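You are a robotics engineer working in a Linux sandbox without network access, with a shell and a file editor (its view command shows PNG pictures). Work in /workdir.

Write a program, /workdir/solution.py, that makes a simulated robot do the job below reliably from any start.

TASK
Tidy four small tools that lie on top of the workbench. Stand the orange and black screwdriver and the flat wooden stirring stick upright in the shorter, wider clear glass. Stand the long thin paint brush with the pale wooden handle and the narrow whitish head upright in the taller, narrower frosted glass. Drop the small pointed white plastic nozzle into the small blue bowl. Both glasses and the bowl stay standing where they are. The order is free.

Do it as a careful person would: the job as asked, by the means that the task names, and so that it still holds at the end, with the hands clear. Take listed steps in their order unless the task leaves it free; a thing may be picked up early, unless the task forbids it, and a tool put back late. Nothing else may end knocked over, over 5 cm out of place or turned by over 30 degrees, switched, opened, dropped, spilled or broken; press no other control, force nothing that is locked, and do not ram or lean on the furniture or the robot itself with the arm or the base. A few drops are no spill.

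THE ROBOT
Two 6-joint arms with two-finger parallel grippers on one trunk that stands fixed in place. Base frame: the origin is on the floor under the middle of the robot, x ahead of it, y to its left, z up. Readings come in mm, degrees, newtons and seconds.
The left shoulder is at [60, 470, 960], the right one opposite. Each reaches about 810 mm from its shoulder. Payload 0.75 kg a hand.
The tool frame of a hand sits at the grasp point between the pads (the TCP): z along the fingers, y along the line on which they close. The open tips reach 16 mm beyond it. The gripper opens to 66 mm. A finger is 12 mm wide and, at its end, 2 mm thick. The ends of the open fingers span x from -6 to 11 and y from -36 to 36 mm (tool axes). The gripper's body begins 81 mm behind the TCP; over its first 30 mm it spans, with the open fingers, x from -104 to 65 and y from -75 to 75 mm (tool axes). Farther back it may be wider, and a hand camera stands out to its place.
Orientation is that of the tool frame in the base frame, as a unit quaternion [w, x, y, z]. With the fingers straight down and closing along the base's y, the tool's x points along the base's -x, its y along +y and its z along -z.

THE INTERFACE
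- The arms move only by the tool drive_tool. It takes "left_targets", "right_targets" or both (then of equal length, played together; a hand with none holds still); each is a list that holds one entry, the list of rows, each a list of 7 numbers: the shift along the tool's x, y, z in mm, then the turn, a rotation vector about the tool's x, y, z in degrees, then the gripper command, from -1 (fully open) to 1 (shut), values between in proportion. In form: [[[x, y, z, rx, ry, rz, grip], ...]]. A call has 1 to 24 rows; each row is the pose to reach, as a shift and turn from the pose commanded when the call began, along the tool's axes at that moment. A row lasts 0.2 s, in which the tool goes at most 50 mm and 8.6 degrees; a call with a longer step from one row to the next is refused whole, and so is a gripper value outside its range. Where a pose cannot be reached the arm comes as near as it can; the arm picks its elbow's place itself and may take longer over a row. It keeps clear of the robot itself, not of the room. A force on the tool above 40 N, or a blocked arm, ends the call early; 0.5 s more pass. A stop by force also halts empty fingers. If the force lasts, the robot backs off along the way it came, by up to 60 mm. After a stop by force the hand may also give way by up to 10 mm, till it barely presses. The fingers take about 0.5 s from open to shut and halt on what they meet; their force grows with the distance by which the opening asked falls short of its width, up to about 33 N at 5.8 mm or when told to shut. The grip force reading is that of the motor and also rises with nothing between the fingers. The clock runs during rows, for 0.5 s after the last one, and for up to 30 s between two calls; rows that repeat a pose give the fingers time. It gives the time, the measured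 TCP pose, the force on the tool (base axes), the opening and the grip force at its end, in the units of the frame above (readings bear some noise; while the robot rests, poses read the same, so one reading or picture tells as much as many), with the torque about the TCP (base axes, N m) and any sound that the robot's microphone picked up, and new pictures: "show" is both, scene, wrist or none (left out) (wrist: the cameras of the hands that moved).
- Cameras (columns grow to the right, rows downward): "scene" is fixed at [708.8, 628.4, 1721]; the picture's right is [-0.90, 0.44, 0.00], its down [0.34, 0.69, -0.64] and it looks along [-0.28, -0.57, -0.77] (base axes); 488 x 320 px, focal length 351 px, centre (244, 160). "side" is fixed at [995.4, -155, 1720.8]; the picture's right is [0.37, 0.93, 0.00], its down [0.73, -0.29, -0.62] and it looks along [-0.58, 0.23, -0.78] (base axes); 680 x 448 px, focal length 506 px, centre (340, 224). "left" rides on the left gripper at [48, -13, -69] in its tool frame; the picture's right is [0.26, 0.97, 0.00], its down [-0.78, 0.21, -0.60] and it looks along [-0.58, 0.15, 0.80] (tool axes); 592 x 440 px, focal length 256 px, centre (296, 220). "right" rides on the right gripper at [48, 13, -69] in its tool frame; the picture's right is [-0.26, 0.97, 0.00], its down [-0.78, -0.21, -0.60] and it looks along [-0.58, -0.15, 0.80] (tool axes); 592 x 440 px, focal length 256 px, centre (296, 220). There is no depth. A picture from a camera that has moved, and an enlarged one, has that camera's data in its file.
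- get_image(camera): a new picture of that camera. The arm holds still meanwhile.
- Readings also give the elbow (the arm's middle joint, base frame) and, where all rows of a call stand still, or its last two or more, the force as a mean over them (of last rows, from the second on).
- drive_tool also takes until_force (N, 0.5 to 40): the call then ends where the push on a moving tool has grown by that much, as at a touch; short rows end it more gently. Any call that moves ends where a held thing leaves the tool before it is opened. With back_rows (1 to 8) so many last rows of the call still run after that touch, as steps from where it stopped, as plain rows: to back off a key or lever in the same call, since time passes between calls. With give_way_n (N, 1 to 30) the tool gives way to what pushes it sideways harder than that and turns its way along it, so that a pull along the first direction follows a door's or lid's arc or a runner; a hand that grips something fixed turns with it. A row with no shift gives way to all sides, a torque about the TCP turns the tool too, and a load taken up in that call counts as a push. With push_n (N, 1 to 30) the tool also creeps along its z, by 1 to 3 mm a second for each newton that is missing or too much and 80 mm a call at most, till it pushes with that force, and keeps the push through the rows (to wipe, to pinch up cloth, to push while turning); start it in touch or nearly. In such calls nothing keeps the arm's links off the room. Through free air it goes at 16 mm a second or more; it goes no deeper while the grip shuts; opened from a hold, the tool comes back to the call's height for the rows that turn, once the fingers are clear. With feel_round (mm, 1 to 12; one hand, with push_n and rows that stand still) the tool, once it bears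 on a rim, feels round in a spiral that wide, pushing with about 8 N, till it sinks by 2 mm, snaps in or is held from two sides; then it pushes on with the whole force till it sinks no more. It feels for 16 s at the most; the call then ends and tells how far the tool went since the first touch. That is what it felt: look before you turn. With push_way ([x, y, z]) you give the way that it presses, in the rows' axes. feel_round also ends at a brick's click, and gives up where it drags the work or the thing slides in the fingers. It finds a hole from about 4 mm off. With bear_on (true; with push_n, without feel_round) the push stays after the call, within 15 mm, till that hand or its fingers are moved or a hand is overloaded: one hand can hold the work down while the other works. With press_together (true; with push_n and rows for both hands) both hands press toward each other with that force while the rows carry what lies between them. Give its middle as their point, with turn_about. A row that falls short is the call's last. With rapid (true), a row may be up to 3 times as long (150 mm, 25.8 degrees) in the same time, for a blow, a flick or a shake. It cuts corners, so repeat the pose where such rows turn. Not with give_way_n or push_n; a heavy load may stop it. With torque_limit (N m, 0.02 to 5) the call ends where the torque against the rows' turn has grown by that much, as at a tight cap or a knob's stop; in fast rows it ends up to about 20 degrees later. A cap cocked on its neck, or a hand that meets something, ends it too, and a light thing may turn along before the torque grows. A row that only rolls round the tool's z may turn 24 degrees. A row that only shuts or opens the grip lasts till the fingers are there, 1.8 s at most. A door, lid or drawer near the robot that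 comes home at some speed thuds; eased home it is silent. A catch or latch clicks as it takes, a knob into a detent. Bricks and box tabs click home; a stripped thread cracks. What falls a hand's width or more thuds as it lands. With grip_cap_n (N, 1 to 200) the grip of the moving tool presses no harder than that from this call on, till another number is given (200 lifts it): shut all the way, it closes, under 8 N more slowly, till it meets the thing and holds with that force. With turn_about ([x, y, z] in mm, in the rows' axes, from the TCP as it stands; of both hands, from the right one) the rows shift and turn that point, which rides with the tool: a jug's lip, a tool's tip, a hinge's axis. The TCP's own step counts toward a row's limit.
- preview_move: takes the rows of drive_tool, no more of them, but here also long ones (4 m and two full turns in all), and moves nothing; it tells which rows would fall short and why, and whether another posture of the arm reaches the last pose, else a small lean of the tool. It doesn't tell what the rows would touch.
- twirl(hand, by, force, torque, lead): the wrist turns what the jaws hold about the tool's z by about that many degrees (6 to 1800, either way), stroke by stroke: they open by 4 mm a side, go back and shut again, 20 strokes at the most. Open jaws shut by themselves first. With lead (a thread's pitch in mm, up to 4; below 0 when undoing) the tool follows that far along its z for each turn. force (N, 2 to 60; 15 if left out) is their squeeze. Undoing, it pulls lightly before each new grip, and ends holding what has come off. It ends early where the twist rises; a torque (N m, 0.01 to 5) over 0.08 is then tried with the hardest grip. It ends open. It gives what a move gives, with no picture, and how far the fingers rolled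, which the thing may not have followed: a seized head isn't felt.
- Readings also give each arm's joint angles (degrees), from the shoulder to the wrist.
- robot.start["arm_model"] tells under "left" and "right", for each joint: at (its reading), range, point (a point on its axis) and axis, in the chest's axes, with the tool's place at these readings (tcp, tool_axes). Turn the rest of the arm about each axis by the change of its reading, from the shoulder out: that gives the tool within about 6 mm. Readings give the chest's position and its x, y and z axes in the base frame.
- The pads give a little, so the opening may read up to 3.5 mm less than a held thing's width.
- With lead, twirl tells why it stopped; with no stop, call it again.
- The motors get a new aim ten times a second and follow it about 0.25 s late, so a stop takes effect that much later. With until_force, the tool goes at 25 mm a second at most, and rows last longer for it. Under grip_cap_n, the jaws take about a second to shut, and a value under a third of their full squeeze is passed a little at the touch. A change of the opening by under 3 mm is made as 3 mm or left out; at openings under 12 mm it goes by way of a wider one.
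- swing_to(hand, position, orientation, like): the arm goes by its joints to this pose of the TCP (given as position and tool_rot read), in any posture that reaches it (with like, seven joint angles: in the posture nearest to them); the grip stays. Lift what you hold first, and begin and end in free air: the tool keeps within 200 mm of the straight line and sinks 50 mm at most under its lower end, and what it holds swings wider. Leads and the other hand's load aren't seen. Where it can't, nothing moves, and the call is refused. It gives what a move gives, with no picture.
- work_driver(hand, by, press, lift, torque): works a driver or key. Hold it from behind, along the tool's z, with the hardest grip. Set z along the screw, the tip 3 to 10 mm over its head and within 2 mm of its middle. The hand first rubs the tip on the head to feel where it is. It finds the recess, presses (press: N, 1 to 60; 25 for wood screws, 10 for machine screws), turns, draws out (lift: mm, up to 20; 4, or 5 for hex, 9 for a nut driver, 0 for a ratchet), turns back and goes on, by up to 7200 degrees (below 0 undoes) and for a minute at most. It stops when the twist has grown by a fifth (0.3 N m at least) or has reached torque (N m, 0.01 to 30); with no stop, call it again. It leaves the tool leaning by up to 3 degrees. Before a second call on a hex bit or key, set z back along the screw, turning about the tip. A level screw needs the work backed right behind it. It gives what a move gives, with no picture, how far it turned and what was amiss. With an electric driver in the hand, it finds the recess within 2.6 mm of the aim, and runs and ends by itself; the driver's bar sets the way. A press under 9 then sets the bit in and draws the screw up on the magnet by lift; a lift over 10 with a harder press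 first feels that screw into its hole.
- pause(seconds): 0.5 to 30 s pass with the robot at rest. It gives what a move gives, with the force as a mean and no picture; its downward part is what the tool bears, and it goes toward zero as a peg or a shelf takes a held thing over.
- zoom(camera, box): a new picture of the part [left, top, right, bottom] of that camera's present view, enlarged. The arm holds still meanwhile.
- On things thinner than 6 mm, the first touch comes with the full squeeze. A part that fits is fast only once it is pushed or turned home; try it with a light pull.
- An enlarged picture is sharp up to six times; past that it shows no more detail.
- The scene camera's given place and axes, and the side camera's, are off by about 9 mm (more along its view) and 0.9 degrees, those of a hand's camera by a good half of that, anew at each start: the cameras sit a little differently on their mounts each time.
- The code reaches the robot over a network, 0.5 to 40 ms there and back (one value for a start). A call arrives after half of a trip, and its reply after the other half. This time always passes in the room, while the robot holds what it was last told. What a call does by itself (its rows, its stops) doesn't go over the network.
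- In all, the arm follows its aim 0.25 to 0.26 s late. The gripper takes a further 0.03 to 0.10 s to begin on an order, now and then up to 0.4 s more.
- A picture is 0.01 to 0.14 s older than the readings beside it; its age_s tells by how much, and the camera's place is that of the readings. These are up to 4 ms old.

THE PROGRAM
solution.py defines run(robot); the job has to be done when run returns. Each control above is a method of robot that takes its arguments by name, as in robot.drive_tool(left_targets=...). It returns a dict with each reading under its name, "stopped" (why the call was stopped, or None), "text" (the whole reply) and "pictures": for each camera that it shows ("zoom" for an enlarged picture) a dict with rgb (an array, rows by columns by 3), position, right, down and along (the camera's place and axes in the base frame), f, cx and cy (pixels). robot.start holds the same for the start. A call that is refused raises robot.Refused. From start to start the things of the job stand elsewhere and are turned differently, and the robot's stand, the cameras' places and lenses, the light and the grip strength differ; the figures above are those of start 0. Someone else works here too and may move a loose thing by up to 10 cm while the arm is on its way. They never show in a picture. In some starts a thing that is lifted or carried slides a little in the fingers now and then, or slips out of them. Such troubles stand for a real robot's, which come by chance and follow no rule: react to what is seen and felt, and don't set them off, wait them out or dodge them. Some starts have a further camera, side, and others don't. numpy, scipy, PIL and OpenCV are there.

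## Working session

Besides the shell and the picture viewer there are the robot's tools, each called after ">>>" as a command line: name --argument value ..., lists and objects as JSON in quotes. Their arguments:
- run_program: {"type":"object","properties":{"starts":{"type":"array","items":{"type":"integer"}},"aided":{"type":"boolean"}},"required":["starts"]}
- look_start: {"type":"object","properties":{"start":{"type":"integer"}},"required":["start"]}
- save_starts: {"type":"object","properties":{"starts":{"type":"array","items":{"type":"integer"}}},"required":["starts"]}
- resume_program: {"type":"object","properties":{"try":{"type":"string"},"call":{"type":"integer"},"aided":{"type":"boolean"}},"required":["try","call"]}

Start 0 reads:
t: 0.0
left_position: [251.8, 144.9, 1182.1]
left_tool_rot: [-0.002, 0.0, 1.0, 0.005]
left_force: [-1.0, -0.7, 0.6]
left_ft_torque: [0.0, 0.01, 0.0]
left_gripper_width: 66.1
left_finger_force: 0.1
left_joint angles: [59.5, 10.4, 0.0, 52.3, 0.0, 117.9, 59.4]
left_elbow: [117.0, 372.8, 1244.0]
right_position: [270.1, -106.2, 1181.2]
right_tool_rot: [-0.004, -0.002, 1.0, -0.006]
right_force: [-1.1, -1.6, -1.8]
right_ft_torque: [0.06, -0.06, -0.02]
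right_gripper_width: 66.1
right_finger_force: 0.0
right_joint angles: [60.0, 24.0, 0.0, 31.2, 0.0, 125.6, 59.8]
right_elbow: [148.0, -317.0, 1210.0]
chest position: [-0.1, 0.1, 959.9]
chest axes: [[1.0, 0.0, 0.0], [0.0, 1.0, 0.0], [0.0, 0.0, 1.0]]
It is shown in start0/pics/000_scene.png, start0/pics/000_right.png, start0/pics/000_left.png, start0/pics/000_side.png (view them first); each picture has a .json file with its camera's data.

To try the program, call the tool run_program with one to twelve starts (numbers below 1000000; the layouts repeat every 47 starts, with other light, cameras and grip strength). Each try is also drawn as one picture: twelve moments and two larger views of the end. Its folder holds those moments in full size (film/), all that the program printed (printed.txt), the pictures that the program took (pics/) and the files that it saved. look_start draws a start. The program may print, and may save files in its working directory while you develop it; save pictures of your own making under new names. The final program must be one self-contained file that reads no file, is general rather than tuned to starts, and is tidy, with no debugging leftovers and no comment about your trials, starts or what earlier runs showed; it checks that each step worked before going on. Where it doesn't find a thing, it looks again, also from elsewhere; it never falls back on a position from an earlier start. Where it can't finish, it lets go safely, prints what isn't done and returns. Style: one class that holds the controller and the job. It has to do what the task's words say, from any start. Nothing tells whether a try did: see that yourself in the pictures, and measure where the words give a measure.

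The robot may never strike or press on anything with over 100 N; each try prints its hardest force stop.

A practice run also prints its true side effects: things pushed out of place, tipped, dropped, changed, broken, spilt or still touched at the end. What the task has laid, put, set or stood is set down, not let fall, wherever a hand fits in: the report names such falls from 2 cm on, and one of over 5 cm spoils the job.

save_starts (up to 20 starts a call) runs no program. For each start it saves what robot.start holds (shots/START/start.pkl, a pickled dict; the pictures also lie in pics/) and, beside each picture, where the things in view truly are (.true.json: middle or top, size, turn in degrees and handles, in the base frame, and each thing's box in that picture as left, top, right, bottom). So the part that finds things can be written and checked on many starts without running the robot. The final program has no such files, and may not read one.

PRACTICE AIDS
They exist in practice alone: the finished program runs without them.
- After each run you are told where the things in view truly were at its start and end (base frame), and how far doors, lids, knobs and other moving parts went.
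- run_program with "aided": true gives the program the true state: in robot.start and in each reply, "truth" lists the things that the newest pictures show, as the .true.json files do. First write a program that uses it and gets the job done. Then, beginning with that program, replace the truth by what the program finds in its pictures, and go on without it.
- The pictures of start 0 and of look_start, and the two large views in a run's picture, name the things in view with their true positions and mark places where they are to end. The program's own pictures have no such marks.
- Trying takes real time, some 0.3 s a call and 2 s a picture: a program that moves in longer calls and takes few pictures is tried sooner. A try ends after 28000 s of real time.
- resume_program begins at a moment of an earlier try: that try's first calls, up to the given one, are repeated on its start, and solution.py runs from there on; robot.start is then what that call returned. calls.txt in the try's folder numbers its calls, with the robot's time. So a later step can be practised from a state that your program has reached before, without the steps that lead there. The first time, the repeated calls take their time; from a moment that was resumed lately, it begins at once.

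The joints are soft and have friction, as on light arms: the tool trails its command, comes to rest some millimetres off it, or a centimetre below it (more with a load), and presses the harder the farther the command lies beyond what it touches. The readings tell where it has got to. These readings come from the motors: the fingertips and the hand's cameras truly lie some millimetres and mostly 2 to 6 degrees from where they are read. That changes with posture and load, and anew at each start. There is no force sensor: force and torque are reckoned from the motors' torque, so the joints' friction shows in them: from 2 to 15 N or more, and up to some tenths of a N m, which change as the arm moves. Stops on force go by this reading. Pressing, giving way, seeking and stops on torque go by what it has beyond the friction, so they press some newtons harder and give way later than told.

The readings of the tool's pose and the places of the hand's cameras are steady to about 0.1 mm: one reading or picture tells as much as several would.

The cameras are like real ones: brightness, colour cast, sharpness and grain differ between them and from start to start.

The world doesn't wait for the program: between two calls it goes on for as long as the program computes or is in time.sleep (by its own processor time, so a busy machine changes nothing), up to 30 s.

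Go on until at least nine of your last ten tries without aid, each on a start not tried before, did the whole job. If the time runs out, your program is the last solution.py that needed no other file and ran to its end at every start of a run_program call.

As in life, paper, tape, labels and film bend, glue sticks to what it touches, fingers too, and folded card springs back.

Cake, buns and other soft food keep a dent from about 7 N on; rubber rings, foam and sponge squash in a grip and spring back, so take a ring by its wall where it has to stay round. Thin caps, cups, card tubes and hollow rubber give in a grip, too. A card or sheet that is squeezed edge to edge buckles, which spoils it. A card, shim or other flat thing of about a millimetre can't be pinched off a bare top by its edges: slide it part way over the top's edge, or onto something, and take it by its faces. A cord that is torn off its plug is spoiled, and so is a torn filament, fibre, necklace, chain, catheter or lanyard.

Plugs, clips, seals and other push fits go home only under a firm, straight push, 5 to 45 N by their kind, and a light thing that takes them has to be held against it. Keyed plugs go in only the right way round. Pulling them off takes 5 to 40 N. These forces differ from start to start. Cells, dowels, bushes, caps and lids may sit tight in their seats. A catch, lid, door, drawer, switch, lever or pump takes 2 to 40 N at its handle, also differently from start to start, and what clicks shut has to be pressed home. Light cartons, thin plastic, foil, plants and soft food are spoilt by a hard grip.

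```bash
cd /workdir; ls -laR . | head -60; cat start0/pics/*.json; nproc; free -g; python3 -V; pip list 2>/dev/null
```

```text
.:
total 16
drwxr-xr-x  4 agent agent 4096 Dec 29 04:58 .
drwxr-xr-x 22 root  root  4096 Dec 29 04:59 ..
drwxr-xr-x  2 agent agent 4096 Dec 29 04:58 pics
drwxr-xr-x  3 agent agent 4096 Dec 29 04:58 start0

./pics:
total 8
drwxr-xr-x 2 agent agent 4096 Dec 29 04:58 .
drwxr-xr-x 4 agent agent 4096 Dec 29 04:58 ..

./start0:
total 12
drwxr-xr-x 3 agent agent 4096 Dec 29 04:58 .
drwxr-xr-x 4 agent agent 4096 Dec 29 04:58 ..
drwxr-xr-x 2 agent agent 4096 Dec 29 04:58 pics

./start0/pics:
total 1560
drwxr-xr-x 2 agent agent   4096 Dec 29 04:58 .
drwxr-xr-x 3 agent agent   4096 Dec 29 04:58 ..
-rw-r--r-- 1 agent agent    196 Jan  1  1970 000_left.json
-rw-r--r-- 1 agent agent 408593 Jan  1  1970 000_left.png
-rw-r--r-- 1 agent agent    197 Jan  1  1970 000_right.json
-rw-r--r-- 1 agent agent 390408 Jan  1  1970 000_right.png
-rw-r--r-- 1 agent agent    196 Jan  1  1970 000_scene.json
-rw-r--r-- 1 agent agent 291412 Jan  1  1970 000_scene.png
-rw-r--r-- 1 agent agent    192 Jan  1  1970 000_side.json
-rw-r--r-- 1 agent agent 474196 Jan  1  1970 000_side.png
{"position": [203.9, 131.4, 1250.9], "right": [-0.2559, 0.9666, 0.0125], "down": [0.7781, 0.1983, 0.5961], "along": [0.5737, 0.1623, -0.8028], "f": 256.3, "cx": 296.0, "cy": 220.0, "age_s": 0.027}{"position": [223.6, -92.2, 1251.3], "right": [0.252, 0.9677, -0.0109], "down": [0.7802, -0.1965, 0.5939], "along": [0.5726, -0.1582, -0.8045], "f": 256.3, "cx": 296.0, "cy": 220.0, "age_s": 0.045}{"position": [708.8, 628.4, 1721.0], "right": [-0.8977, 0.4406, 0.0], "down": [0.3398, 0.6924, -0.6365], "along": [-0.2804, -0.5714, -0.7713], "f": 351.4, "cx": 244.0, "cy": 160.0, "age_s": 0.032}{"position": [995.4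, -155.0, 1720.8], "right": [0.37, 0.929, 0.0], "down": [0.7255, -0.289, -0.6246], "along": [-0.5803, 0.2311, -0.7809], "f": 506.3, "cx": 340.0, "cy": 224.0, "age_s": 0.049}2
               total        used        free      shared  buff/cache   available
Mem:               3           0           3           0           0           3
Swap:              0           0           0
Python 3.13.15
```

View /workdir/start0/pics/000_scene.png

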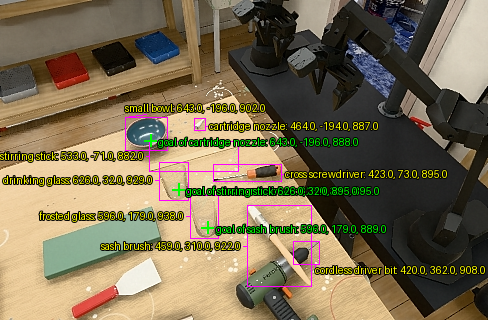

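View /workdir/start0/pics/000_side.png

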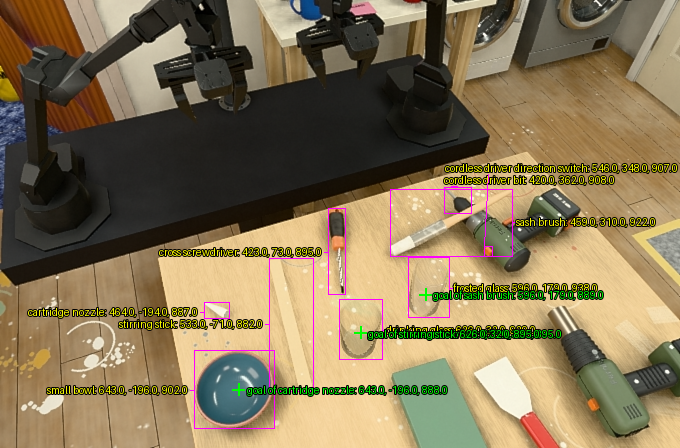

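View /workdir/start0/pics/000_left.png

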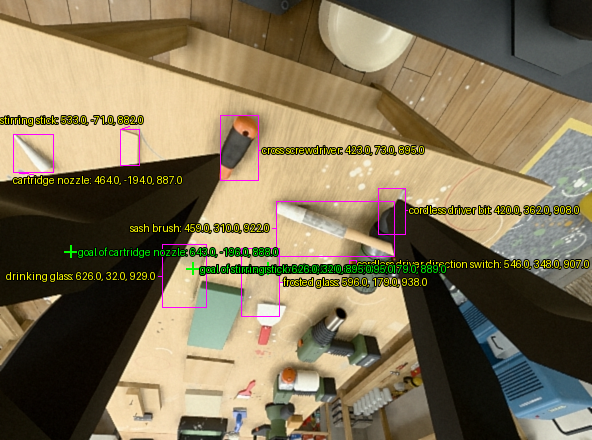

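View /workdir/start0/pics/000_right.png

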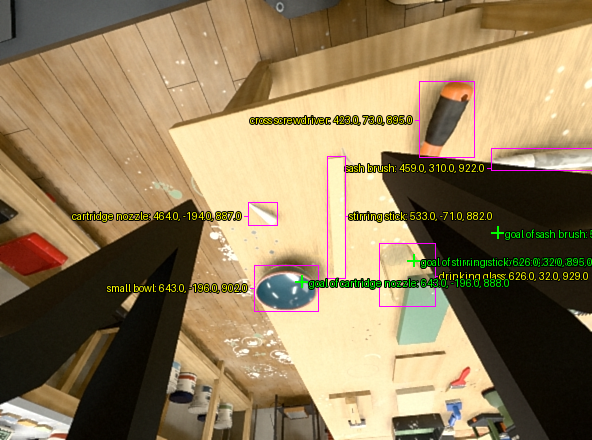

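>>> save_starts --starts '[0,1,2,3,4,5,6,7,8,9,10,11,12,13,14,15,16,17,18,19]'

```text
shots/0: start.pkl, pics/000_scene.true.json, pics/000_right.true.json, pics/000_left.true.json, pics/000_side.true.json
shots/1: start.pkl, pics/000_scene.true.json, pics/000_right.true.json, pics/000_left.true.json, pics/000_side.true.json
shots/2: start.pkl, pics/000_scene.true.json, pics/000_right.true.json, pics/000_left.true.json, pics/000_side.true.json
shots/3: start.pkl, pics/000_scene.true.json, pics/000_right.true.json, pics/000_left.true.json, pics/000_side.true.json
shots/4: start.pkl, pics/000_scene.true.json, pics/000_right.true.json, pics/000_left.true.json, pics/000_side.true.json
shots/5: start.pkl, pics/000_scene.true.json, pics/000_right.true.json, pics/000_left.true.json, pics/000_side.true.json
shots/6: start.pkl, pics/000_scene.true.json, pics/000_right.true.json, pics/000_left.true.json, pics/000_side.true.json
shots/7: start.pkl, pics/000_scene.true.json, pics/000_right.true.json, pics/000_left.true.json, pics/000_side.true.json
shots/8: start.pkl, pics/000_scene.true.json, pics/000_right.true.json, pics/000_left.true.json, pics/000_side.true.json
shots/9: start.pkl, pics/000_scene.true.json, pics/000_right.true.json, pics/000_left.true.json, pics/000_side.true.json
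shots/10: start.pkl, pics/000_scene.true.json, pics/000_right.true.json, pics/000_left.true.json, pics/000_side.true.json
shots/11: start.pkl, pics/000_scene.true.json, pics/000_right.true.json, pics/000_left.true.json, pics/000_side.true.json
shots/12: start.pkl, pics/000_scene.true.json, pics/000_right.true.json, pics/000_left.true.json, pics/000_side.true.json
shots/13: start.pkl, pics/000_scene.true.json, pics/000_right.true.json, pics/000_left.true.json, pics/000_side.true.json
shots/14: start.pkl, pics/000_scene.true.json, pics/000_right.true.json, pics/000_left.true.json, pics/000_side.true.json
shots/15: start.pkl, pics/000_scene.true.json, pics/000_right.true.json, pics/000_left.true.json, pics/000_side.true.json
shots/16: start.pkl, pics/000_scene.true.json, pics/000_right.true.json, pics/000_left.true.json, pics/000_side.true.json
shots/17: start.pkl, pics/000_scene.true.json, pics/000_right.true.json, pics/000_left.true.json, pics/000_side.true.json
shots/18: start.pkl, pics/000_scene.true.json, pics/000_right.true.json, pics/000_left.true.json, pics/000_side.true.json
shots/19: start.pkl, pics/000_scene.true.json, pics/000_right.true.json, pics/000_left.true.json, pics/000_side.true.json
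```

```bash
cd /workdir; ls -R shots | head -40; python3 -c "
import numpy, scipy, cv2, PIL; print(numpy.__version__, scipy.__version__, cv2.__version__, PIL.__version__)"; python3 -c "import torch" ; python3 -c "import sklearn"; python3 -c "import matplotlib"; which gcc g++ cc; df -h .
```

```text
shots:
0
1
10
11
12
13
14
15
16
17
18
19
2
3
4
5
6
7
8
9

shots/0:
pics
start.pkl

shots/0/pics:
000_left.json
000_left.png
000_left.true.json
000_right.json
000_right.png
000_right.true.json
000_scene.json
000_scene.png
000_scene.true.json
000_side.json
000_side.png
000_side.true.json

2.3.5 1.16.1 4.12.0 12.3.0
Filesystem      Size  Used Avail Use% Mounted on
/dev/vda        252G  1.4G   80G   2% /Traceback (most recent call last):
  File "<string>", line 1, in <module>
    import torch
ModuleNotFoundError: No module named 'torch'
Traceback (most recent call last):
  File "<string>", line 1, in <module>
    import sklearn
ModuleNotFoundError: No module named 'sklearn'
Traceback (most recent call last):
  File "<string>", line 1, in <module>
    import matplotlib
ModuleNotFoundError: No module named 'matplotlib'
which: no gcc in (/usr/local/sbin:/usr/local/bin:/usr/sbin:/usr/bin:/sbin:/bin)
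which: no g++ in (/usr/local/sbin:/usr/local/bin:/usr/sbin:/usr/bin:/sbin:/bin)
which: no cc in (/usr/local/sbin:/usr/local/bin:/usr/sbin:/usr/bin:/sbin:/bin)
```

```bash
cd /workdir; python3 -c "
import pickle,json
s=pickle.load(open('shots/0/start.pkl','rb'))
for k,v in s.items():
    if k=='pictures':
        for c,p in v.items(): print(c,{a:(b.shape if hasattr(b,'shape') and b.ndim>1 else b) for a,b in p.items()})
    else: print(k,repr(v))
"; for c in scene side left right; do cat shots/0/pics/000_$c.true.json; echo; done
```

```text
stopped None
text 't: 0.0\nleft_position: [251.8, 144.9, 1182.1]\nleft_tool_rot: [-0.002, 0.0, 1.0, 0.005]\nleft_force: [-1.0, -0.7, 0.6]\nleft_ft_torque: [0.0, 0.01, 0.0]\nleft_gripper_width: 66.1\nleft_finger_force: 0.1\nleft_joint angles: [59.5, 10.4, 0.0, 52.3, 0.0, 117.9, 59.4]\nleft_elbow: [117.0, 372.8, 1244.0]\nright_position: [270.1, -106.2, 1181.2]\nright_tool_rot: [-0.004, -0.002, 1.0, -0.006]\nright_force: [-1.1, -1.6, -1.8]\nright_ft_torque: [0.06, -0.06, -0.02]\nright_gripper_width: 66.1\nright_finger_force: 0.0\nright_joint angles: [60.0, 24.0, 0.0, 31.2, 0.0, 125.6, 59.8]\nright_elbow: [148.0, -317.0, 1210.0]\nchest position: [-0.1, 0.1, 959.9]\nchest axes: [[1.0, 0.0, 0.0], [0.0, 1.0, 0.0], [0.0, 0.0, 1.0]]'
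t 0.0
left_position [251.8, 144.9, 1182.1]
left_tool_rot [-0.002, 0.0, 1.0, 0.005]
left_force [-1.0, -0.7, 0.6]
left_ft_torque [0.0, 0.01, 0.0]
left_gripper_width 66.1
left_finger_force 0.1
left_joint angles [59.5, 10.4, 0.0, 52.3, 0.0, 117.9, 59.4]
left_elbow [117.0, 372.8, 1244.0]
right_position [270.1, -106.2, 1181.2]
right_tool_rot [-0.004, -0.002, 1.0, -0.006]
right_force [-1.1, -1.6, -1.8]
right_ft_torque [0.06, -0.06, -0.02]
right_gripper_width 66.1
right_finger_force 0.0
right_joint angles [60.0, 24.0, 0.0, 31.2, 0.0, 125.6, 59.8]
right_elbow [148.0, -317.0, 1210.0]
chest position [-0.1, 0.1, 959.9]
chest axes [[1.0, 0.0, 0.0], [0.0, 1.0, 0.0], [0.0, 0.0, 1.0]]
scene {'position': array([ 708.8,  628.4, 1721. ]), 'right': array([-0.8977,  0.4406,  0.    ]), 'down': array([ 0.3398,  0.6924, -0.6365]), 'along': array([-0.2804, -0.5714, -0.7713]), 'f': 351.4, 'cx': 244.0, 'cy': 160.0, 'age_s': 0.032, 'rgb': (320, 488, 3)}
right {'position': array([ 223.6,  -92.2, 1251.3]), 'right': array([ 0.252 ,  0.9677, -0.0109]), 'down': array([ 0.7802, -0.1965,  0.5939]), 'along': array([ 0.5726, -0.1582, -0.8045]), 'f': 256.3, 'cx': 296.0, 'cy': 220.0, 'age_s': 0.045, 'rgb': (440, 592, 3)}
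left {'position': array([ 203.9,  131.4, 1250.9]), 'right': array([-0.2559,  0.9666,  0.0125]), 'down': array([0.7781, 0.1983, 0.5961]), 'along': array([ 0.5737,  0.1623, -0.8028]), 'f': 256.3, 'cx': 296.0, 'cy': 220.0, 'age_s': 0.027, 'rgb': (440, 592, 3)}
side {'position': array([ 995.4, -155. , 1720.8]), 'right': array([0.37 , 0.929, 0.   ]), 'down': array([ 0.7255, -0.289 , -0.6246]), 'along': array([-0.5803,  0.2311, -0.7809]), 'f': 506.3, 'cx': 340.0, 'cy': 224.0, 'age_s': 0.049, 'rgb': (448, 680, 3)}
arm_model {'left': {'at': [59.5, 10.43, 0.0, 52.32, -0.03, 117.89, 59.4], 'range': [[-175.0, 175.0], [-104.0, 70.0], [0.0, 0.0], [2.0, 178.0], [-175.0, 175.0], [-105.0, 126.0], [-175.0, 175.0]], 'point': [[60.0, 470.0, -48.0], [60.0, 470.0, 0.0], [60.0, 470.0, 0.0], [117.3, 372.8, 284.3], [207.5, 219.6, 375.9], [252.6, 143.0, 421.7], [252.1, 144.0, 316.9]], 'axis': [[0.0, 0.0, -1.0], [0.8616, 0.5076, 0.0], [0.0, 0.0, 0.0], [0.8616, 0.5076, 0.0], [-0.4512, 0.766, -0.458], [0.8615, 0.5078, 0.0005], [0.0051, -0.0098, 0.9999]], 'slides': [False, False, False, False, False, False, False], 'tcp': [251.7, 144.9, 221.9], 'tool_axes': [[-1.0, 0.0006, 0.0044], [0.0007, 1.0, 0.0098], [-0.0043, 0.0098, -0.9999]]}, 'right': {'at': [59.99, 24.03, 0.0, 31.2, 0.03, 125.57, 59.76], 'range': [[-175.0, 175.0], [-104.0, 70.0], [0.0, 0.0], [2.0, 178.0], [-175.0, 175.0], [-105.0, 126.0], [-175.0, 175.0]], 'point': [[60.0, -470.0, -48.1], [60.0, -470.0, 0.0], [60.0, -470.0, 0.0], [148.3, -317.1, 249.8], [230.4, -174.9, 363.8], [271.5, -103.7, 420.9], [270.8, -105.0, 316.1]], 'axis': [[0.0, 0.0, 1.0], [-0.866, 0.5001, 0.0], [0.0, 0.0, 0.0], [-0.866, 0.5001, 0.0], [0.4108, 0.7113, 0.5704], [-0.8661, 0.4998, 0.0005], [-0.0073, -0.0117, -0.9999]], 'slides': [False, False, False, False, False, False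, False], 'tcp': [270.1, -106.1, 221.2], 'tool_axes': [[-1.0, -0.0036, 0.0065], [-0.0036, 0.9999, -0.0116], [-0.0065, -0.0117, -0.9999]]}}
{"time_s": 0.0, "things": [{"name": "sash brush", "centre": [459.0, 310.0, 922.0], "size": [26.0, 26.0, 285.0], "yaw": -178.0, "tilt": 75, "foot_top_z": [871.0, 973.0], "box": [247, 205, 311, 286]}, {"name": "frosted glass", "centre": [596.0, 179.0, 938.0], "size": [63.0, 61.0, 115.0], "yaw": -77.0, "tilt": 0, "foot_top_z": [880.0, 995.0], "box": [190, 195, 218, 238]}, {"name": "cross screwdriver", "centre": [423.0, 73.0, 895.0], "size": [204.0, 34.0, 31.0], "yaw": -17.0, "tilt": 0, "foot_top_z": [880.0, 911.0], "handles": [[369.0, 89.0, 895.0]], "box": [213, 164, 281, 181]}, {"name": "drinking glass", "centre": [626.0, 32.0, 929.0], "size": [72.0, 70.0, 98.0], "yaw": 174.0, "tilt": 0, "foot_top_z": [880.0, 978.0], "box": [159, 162, 188, 200]}, {"name": "stirring stick", "centre": [533.0, -71.0, 882.0], "size": [280.0, 24.0, 5.0], "yaw": 175.0, "tilt": 0, "foot_top_z": [880.0, 885.0], "box": [149, 141, 238, 171]}, {"name": "cartridge nozzle", "centre": [464.0, -194.0, 887.0], "size": [56.0, 16.0, 15.0], "yaw": -143.0, "tilt": 1, "foot_top_z": [879.0, 895.0], "box": [194, 118, 205, 130]}, {"name": "small bowl", "centre": [643.0, -196.0, 902.0], "size": [128.0, 125.0, 44.0], "yaw": 175.0, "tilt": 0, "foot_top_z": [880.0, 924.0], "box": [125, 117, 167, 150]}, {"name": "cordless driver bit", "centre": [420.0, 362.0, 908.0], "moves": "turns", "axis": [-0.98, -0.17, 0.0], "pivot": [422.0, 362.0, 908.0], "now": -0.5, "shut_open": [0.0, 360.0], "box": [293, 241, 319, 264]}, {"name": "cordless driver direction switch", "centre": [546.0, 348.0, 907.0], "handles": [[546.0, 347.0, 907.0]], "moves": "slides", "axis": [-0.98, -0.17, 0.0], "now": 0.0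, "shut_open": [0.0, 14.0]}]}
{"time_s": 0.0, "things": [{"name": "sash brush", "centre": [459.0, 310.0, 922.0], "size": [26.0, 26.0, 285.0], "yaw": -178.0, "tilt": 75, "foot_top_z": [871.0, 973.0], "box": [390, 189, 512, 256]}, {"name": "frosted glass", "centre": [596.0, 179.0, 938.0], "size": [63.0, 61.0, 115.0], "yaw": -77.0, "tilt": 0, "foot_top_z": [880.0, 995.0], "box": [408, 257, 449, 317]}, {"name": "cross screwdriver", "centre": [423.0, 73.0, 895.0], "size": [204.0, 34.0, 31.0], "yaw": -17.0, "tilt": 0, "foot_top_z": [880.0, 911.0], "handles": [[369.0, 89.0, 895.0]], "box": [328, 208, 345, 294]}, {"name": "drinking glass", "centre": [626.0, 32.0, 929.0], "size": [72.0, 70.0, 98.0], "yaw": 174.0, "tilt": 0, "foot_top_z": [880.0, 978.0], "box": [339, 299, 382, 359]}, {"name": "stirring stick", "centre": [533.0, -71.0, 882.0], "size": [280.0, 24.0, 5.0], "yaw": 175.0, "tilt": 0, "foot_top_z": [880.0, 885.0], "box": [269, 258, 313, 391]}, {"name": "cartridge nozzle", "centre": [464.0, -194.0, 887.0], "size": [56.0, 16.0, 15.0], "yaw": -143.0, "tilt": 1, "foot_top_z": [879.0, 895.0], "box": [204, 302, 229, 318]}, {"name": "small bowl", "centre": [643.0, -196.0, 902.0], "size": [128.0, 125.0, 44.0], "yaw": 175.0, "tilt": 0, "foot_top_z": [880.0, 924.0], "box": [194, 350, 274, 428]}, {"name": "cordless driver bit", "centre": [420.0, 362.0, 908.0], "moves": "turns", "axis": [-0.98, -0.17, 0.0], "pivot": [422.0, 362.0, 908.0], "now": -0.5, "shut_open": [0.0, 360.0], "box": [444, 187, 471, 213]}, {"name": "cordless driver direction switch", "centre": [546.0, 348.0, 907.0], "handles": [[546.0, 347.0, 907.0]], "moves": "slides", "axis": [-0.98, -0.17, 0.0], "now": 0.0, "shut_open": [0.0, 14.0], "box": [484, 246, 492, 256]}]}
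{"time_s": 0.0, "things": [{"name": "sash brush", "centre": [459.0, 310.0, 922.0], "size": [26.0, 26.0, 285.0], "yaw": -178.0, "tilt": 75, "foot_top_z": [871.0, 973.0], "box": [276, 201, 394, 256]}, {"name": "frosted glass", "centre": [596.0, 179.0, 938.0], "size": [63.0, 61.0, 115.0], "yaw": -77.0, "tilt": 0, "foot_top_z": [880.0, 995.0], "box": [241, 248, 279, 316]}, {"name": "cross screwdriver", "centre": [423.0, 73.0, 895.0], "size": [204.0, 34.0, 31.0], "yaw": -17.0, "tilt": 0, "foot_top_z": [880.0, 911.0], "handles": [[369.0, 89.0, 895.0]], "box": [220, 115, 258, 180]}, {"name": "drinking glass", "centre": [626.0, 32.0, 929.0], "size": [72.0, 70.0, 98.0], "yaw": 174.0, "tilt": 0, "foot_top_z": [880.0, 978.0], "box": [162, 244, 206, 307]}, {"name": "stirring stick", "centre": [533.0, -71.0, 882.0], "size": [280.0, 24.0, 5.0], "yaw": 175.0, "tilt": 0, "foot_top_z": [880.0, 885.0], "box": [120, 129, 139, 165]}, {"name": "cartridge nozzle", "centre": [464.0, -194.0, 887.0], "size": [56.0, 16.0, 15.0], "yaw": -143.0, "tilt": 1, "foot_top_z": [879.0, 895.0], "box": [13, 134, 53, 172]}, {"name": "small bowl", "centre": [643.0, -196.0, 902.0], "size": [128.0, 125.0, 44.0], "yaw": 175.0, "tilt": 0, "foot_top_z": [880.0, 924.0]}, {"name": "cordless driver bit", "centre": [420.0, 362.0, 908.0], "moves": "turns", "axis": [-0.98, -0.17, 0.0], "pivot": [422.0, 362.0, 908.0], "now": -0.5, "shut_open": [0.0, 360.0], "box": [378, 188, 405, 234]}, {"name": "cordless driver direction switch", "centre": [546.0, 348.0, 907.0], "handles": [[546.0, 347.0, 907.0]], "moves": "slides", "axis": [-0.98, -0.17, 0.0], "now": 0.0, "shut_open": [0.0, 14.0], "box": [349, 260, 356, 270]}]}
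{"time_s": 0.0, "things": [{"name": "sash brush", "centre": [459.0, 310.0, 922.0], "size": [26.0, 26.0, 285.0], "yaw": -178.0, "tilt": 75, "foot_top_z": [871.0, 973.0], "box": [491, 148, 592, 170]}, {"name": "frosted glass", "centre": [596.0, 179.0, 938.0], "size": [63.0, 61.0, 115.0], "yaw": -77.0, "tilt": 0, "foot_top_z": [880.0, 995.0]}, {"name": "cross screwdriver", "centre": [423.0, 73.0, 895.0], "size": [204.0, 34.0, 31.0], "yaw": -17.0, "tilt": 0, "foot_top_z": [880.0, 911.0], "handles": [[369.0, 89.0, 895.0]], "box": [419, 81, 474, 157]}, {"name": "drinking glass", "centre": [626.0, 32.0, 929.0], "size": [72.0, 70.0, 98.0], "yaw": 174.0, "tilt": 0, "foot_top_z": [880.0, 978.0], "box": [379, 243, 435, 306]}, {"name": "stirring stick", "centre": [533.0, -71.0, 882.0], "size": [280.0, 24.0, 5.0], "yaw": 175.0, "tilt": 0, "foot_top_z": [880.0, 885.0], "box": [327, 156, 345, 278]}, {"name": "cartridge nozzle", "centre": [464.0, -194.0, 887.0], "size": [56.0, 16.0, 15.0], "yaw": -143.0, "tilt": 1, "foot_top_z": [879.0, 895.0], "box": [248, 202, 277, 225]}, {"name": "small bowl", "centre": [643.0, -196.0, 902.0], "size": [128.0, 125.0, 44.0], "yaw": 175.0, "tilt": 0, "foot_top_z": [880.0, 924.0], "box": [254, 265, 318, 311]}, {"name": "cordless driver bit", "centre": [420.0, 362.0, 908.0], "moves": "turns", "axis": [-0.98, -0.17, 0.0], "pivot": [422.0, 362.0, 908.0], "now": -0.5, "shut_open": [0.0, 360.0]}, {"name": "cordless driver direction switch", "centre": [546.0, 348.0, 907.0], "handles": [[546.0, 347.0, 907.0]], "moves": "slides", "axis": [-0.98, -0.17, 0.0], "now": 0.0, "shut_open": [0.0, 14.0]}]}
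```

>>> save_starts --starts '[20,21,22,23,24,25,26,27,28,29,30,31,32,33,34,35]'

```text
shots/20: start.pkl, pics/000_scene.true.json, pics/000_right.true.json, pics/000_left.true.json, pics/000_side.true.json
shots/21: start.pkl, pics/000_scene.true.json, pics/000_right.true.json, pics/000_left.true.json, pics/000_side.true.json
shots/22: start.pkl, pics/000_scene.true.json, pics/000_right.true.json, pics/000_left.true.json, pics/000_side.true.json
shots/23: start.pkl, pics/000_scene.true.json, pics/000_right.true.json, pics/000_left.true.json, pics/000_side.true.json
shots/24: start.pkl, pics/000_scene.true.json, pics/000_right.true.json, pics/000_left.true.json, pics/000_side.true.json
shots/25: start.pkl, pics/000_scene.true.json, pics/000_right.true.json, pics/000_left.true.json, pics/000_side.true.json
shots/26: start.pkl, pics/000_scene.true.json, pics/000_right.true.json, pics/000_left.true.json, pics/000_side.true.json
shots/27: start.pkl, pics/000_scene.true.json, pics/000_right.true.json, pics/000_left.true.json, pics/000_side.true.json
shots/28: start.pkl, pics/000_scene.true.json, pics/000_right.true.json, pics/000_left.true.json, pics/000_side.true.json
shots/29: start.pkl, pics/000_scene.true.json, pics/000_right.true.json, pics/000_left.true.json, pics/000_side.true.json
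shots/30: start.pkl, pics/000_scene.true.json, pics/000_right.true.json, pics/000_left.true.json, pics/000_side.true.json
shots/31: start.pkl, pics/000_scene.true.json, pics/000_right.true.json, pics/000_left.true.json, pics/000_side.true.json
shots/32: start.pkl, pics/000_scene.true.json, pics/000_right.true.json, pics/000_left.true.json, pics/000_side.true.json
shots/33: start.pkl, pics/000_scene.true.json, pics/000_right.true.json, pics/000_left.true.json, pics/000_side.true.json
shots/34: start.pkl, pics/000_scene.true.json, pics/000_right.true.json, pics/000_left.true.json, pics/000_side.true.json
shots/35: start.pkl, pics/000_scene.true.json, pics/000_right.true.json, pics/000_left.true.json, pics/000_side.true.json
```

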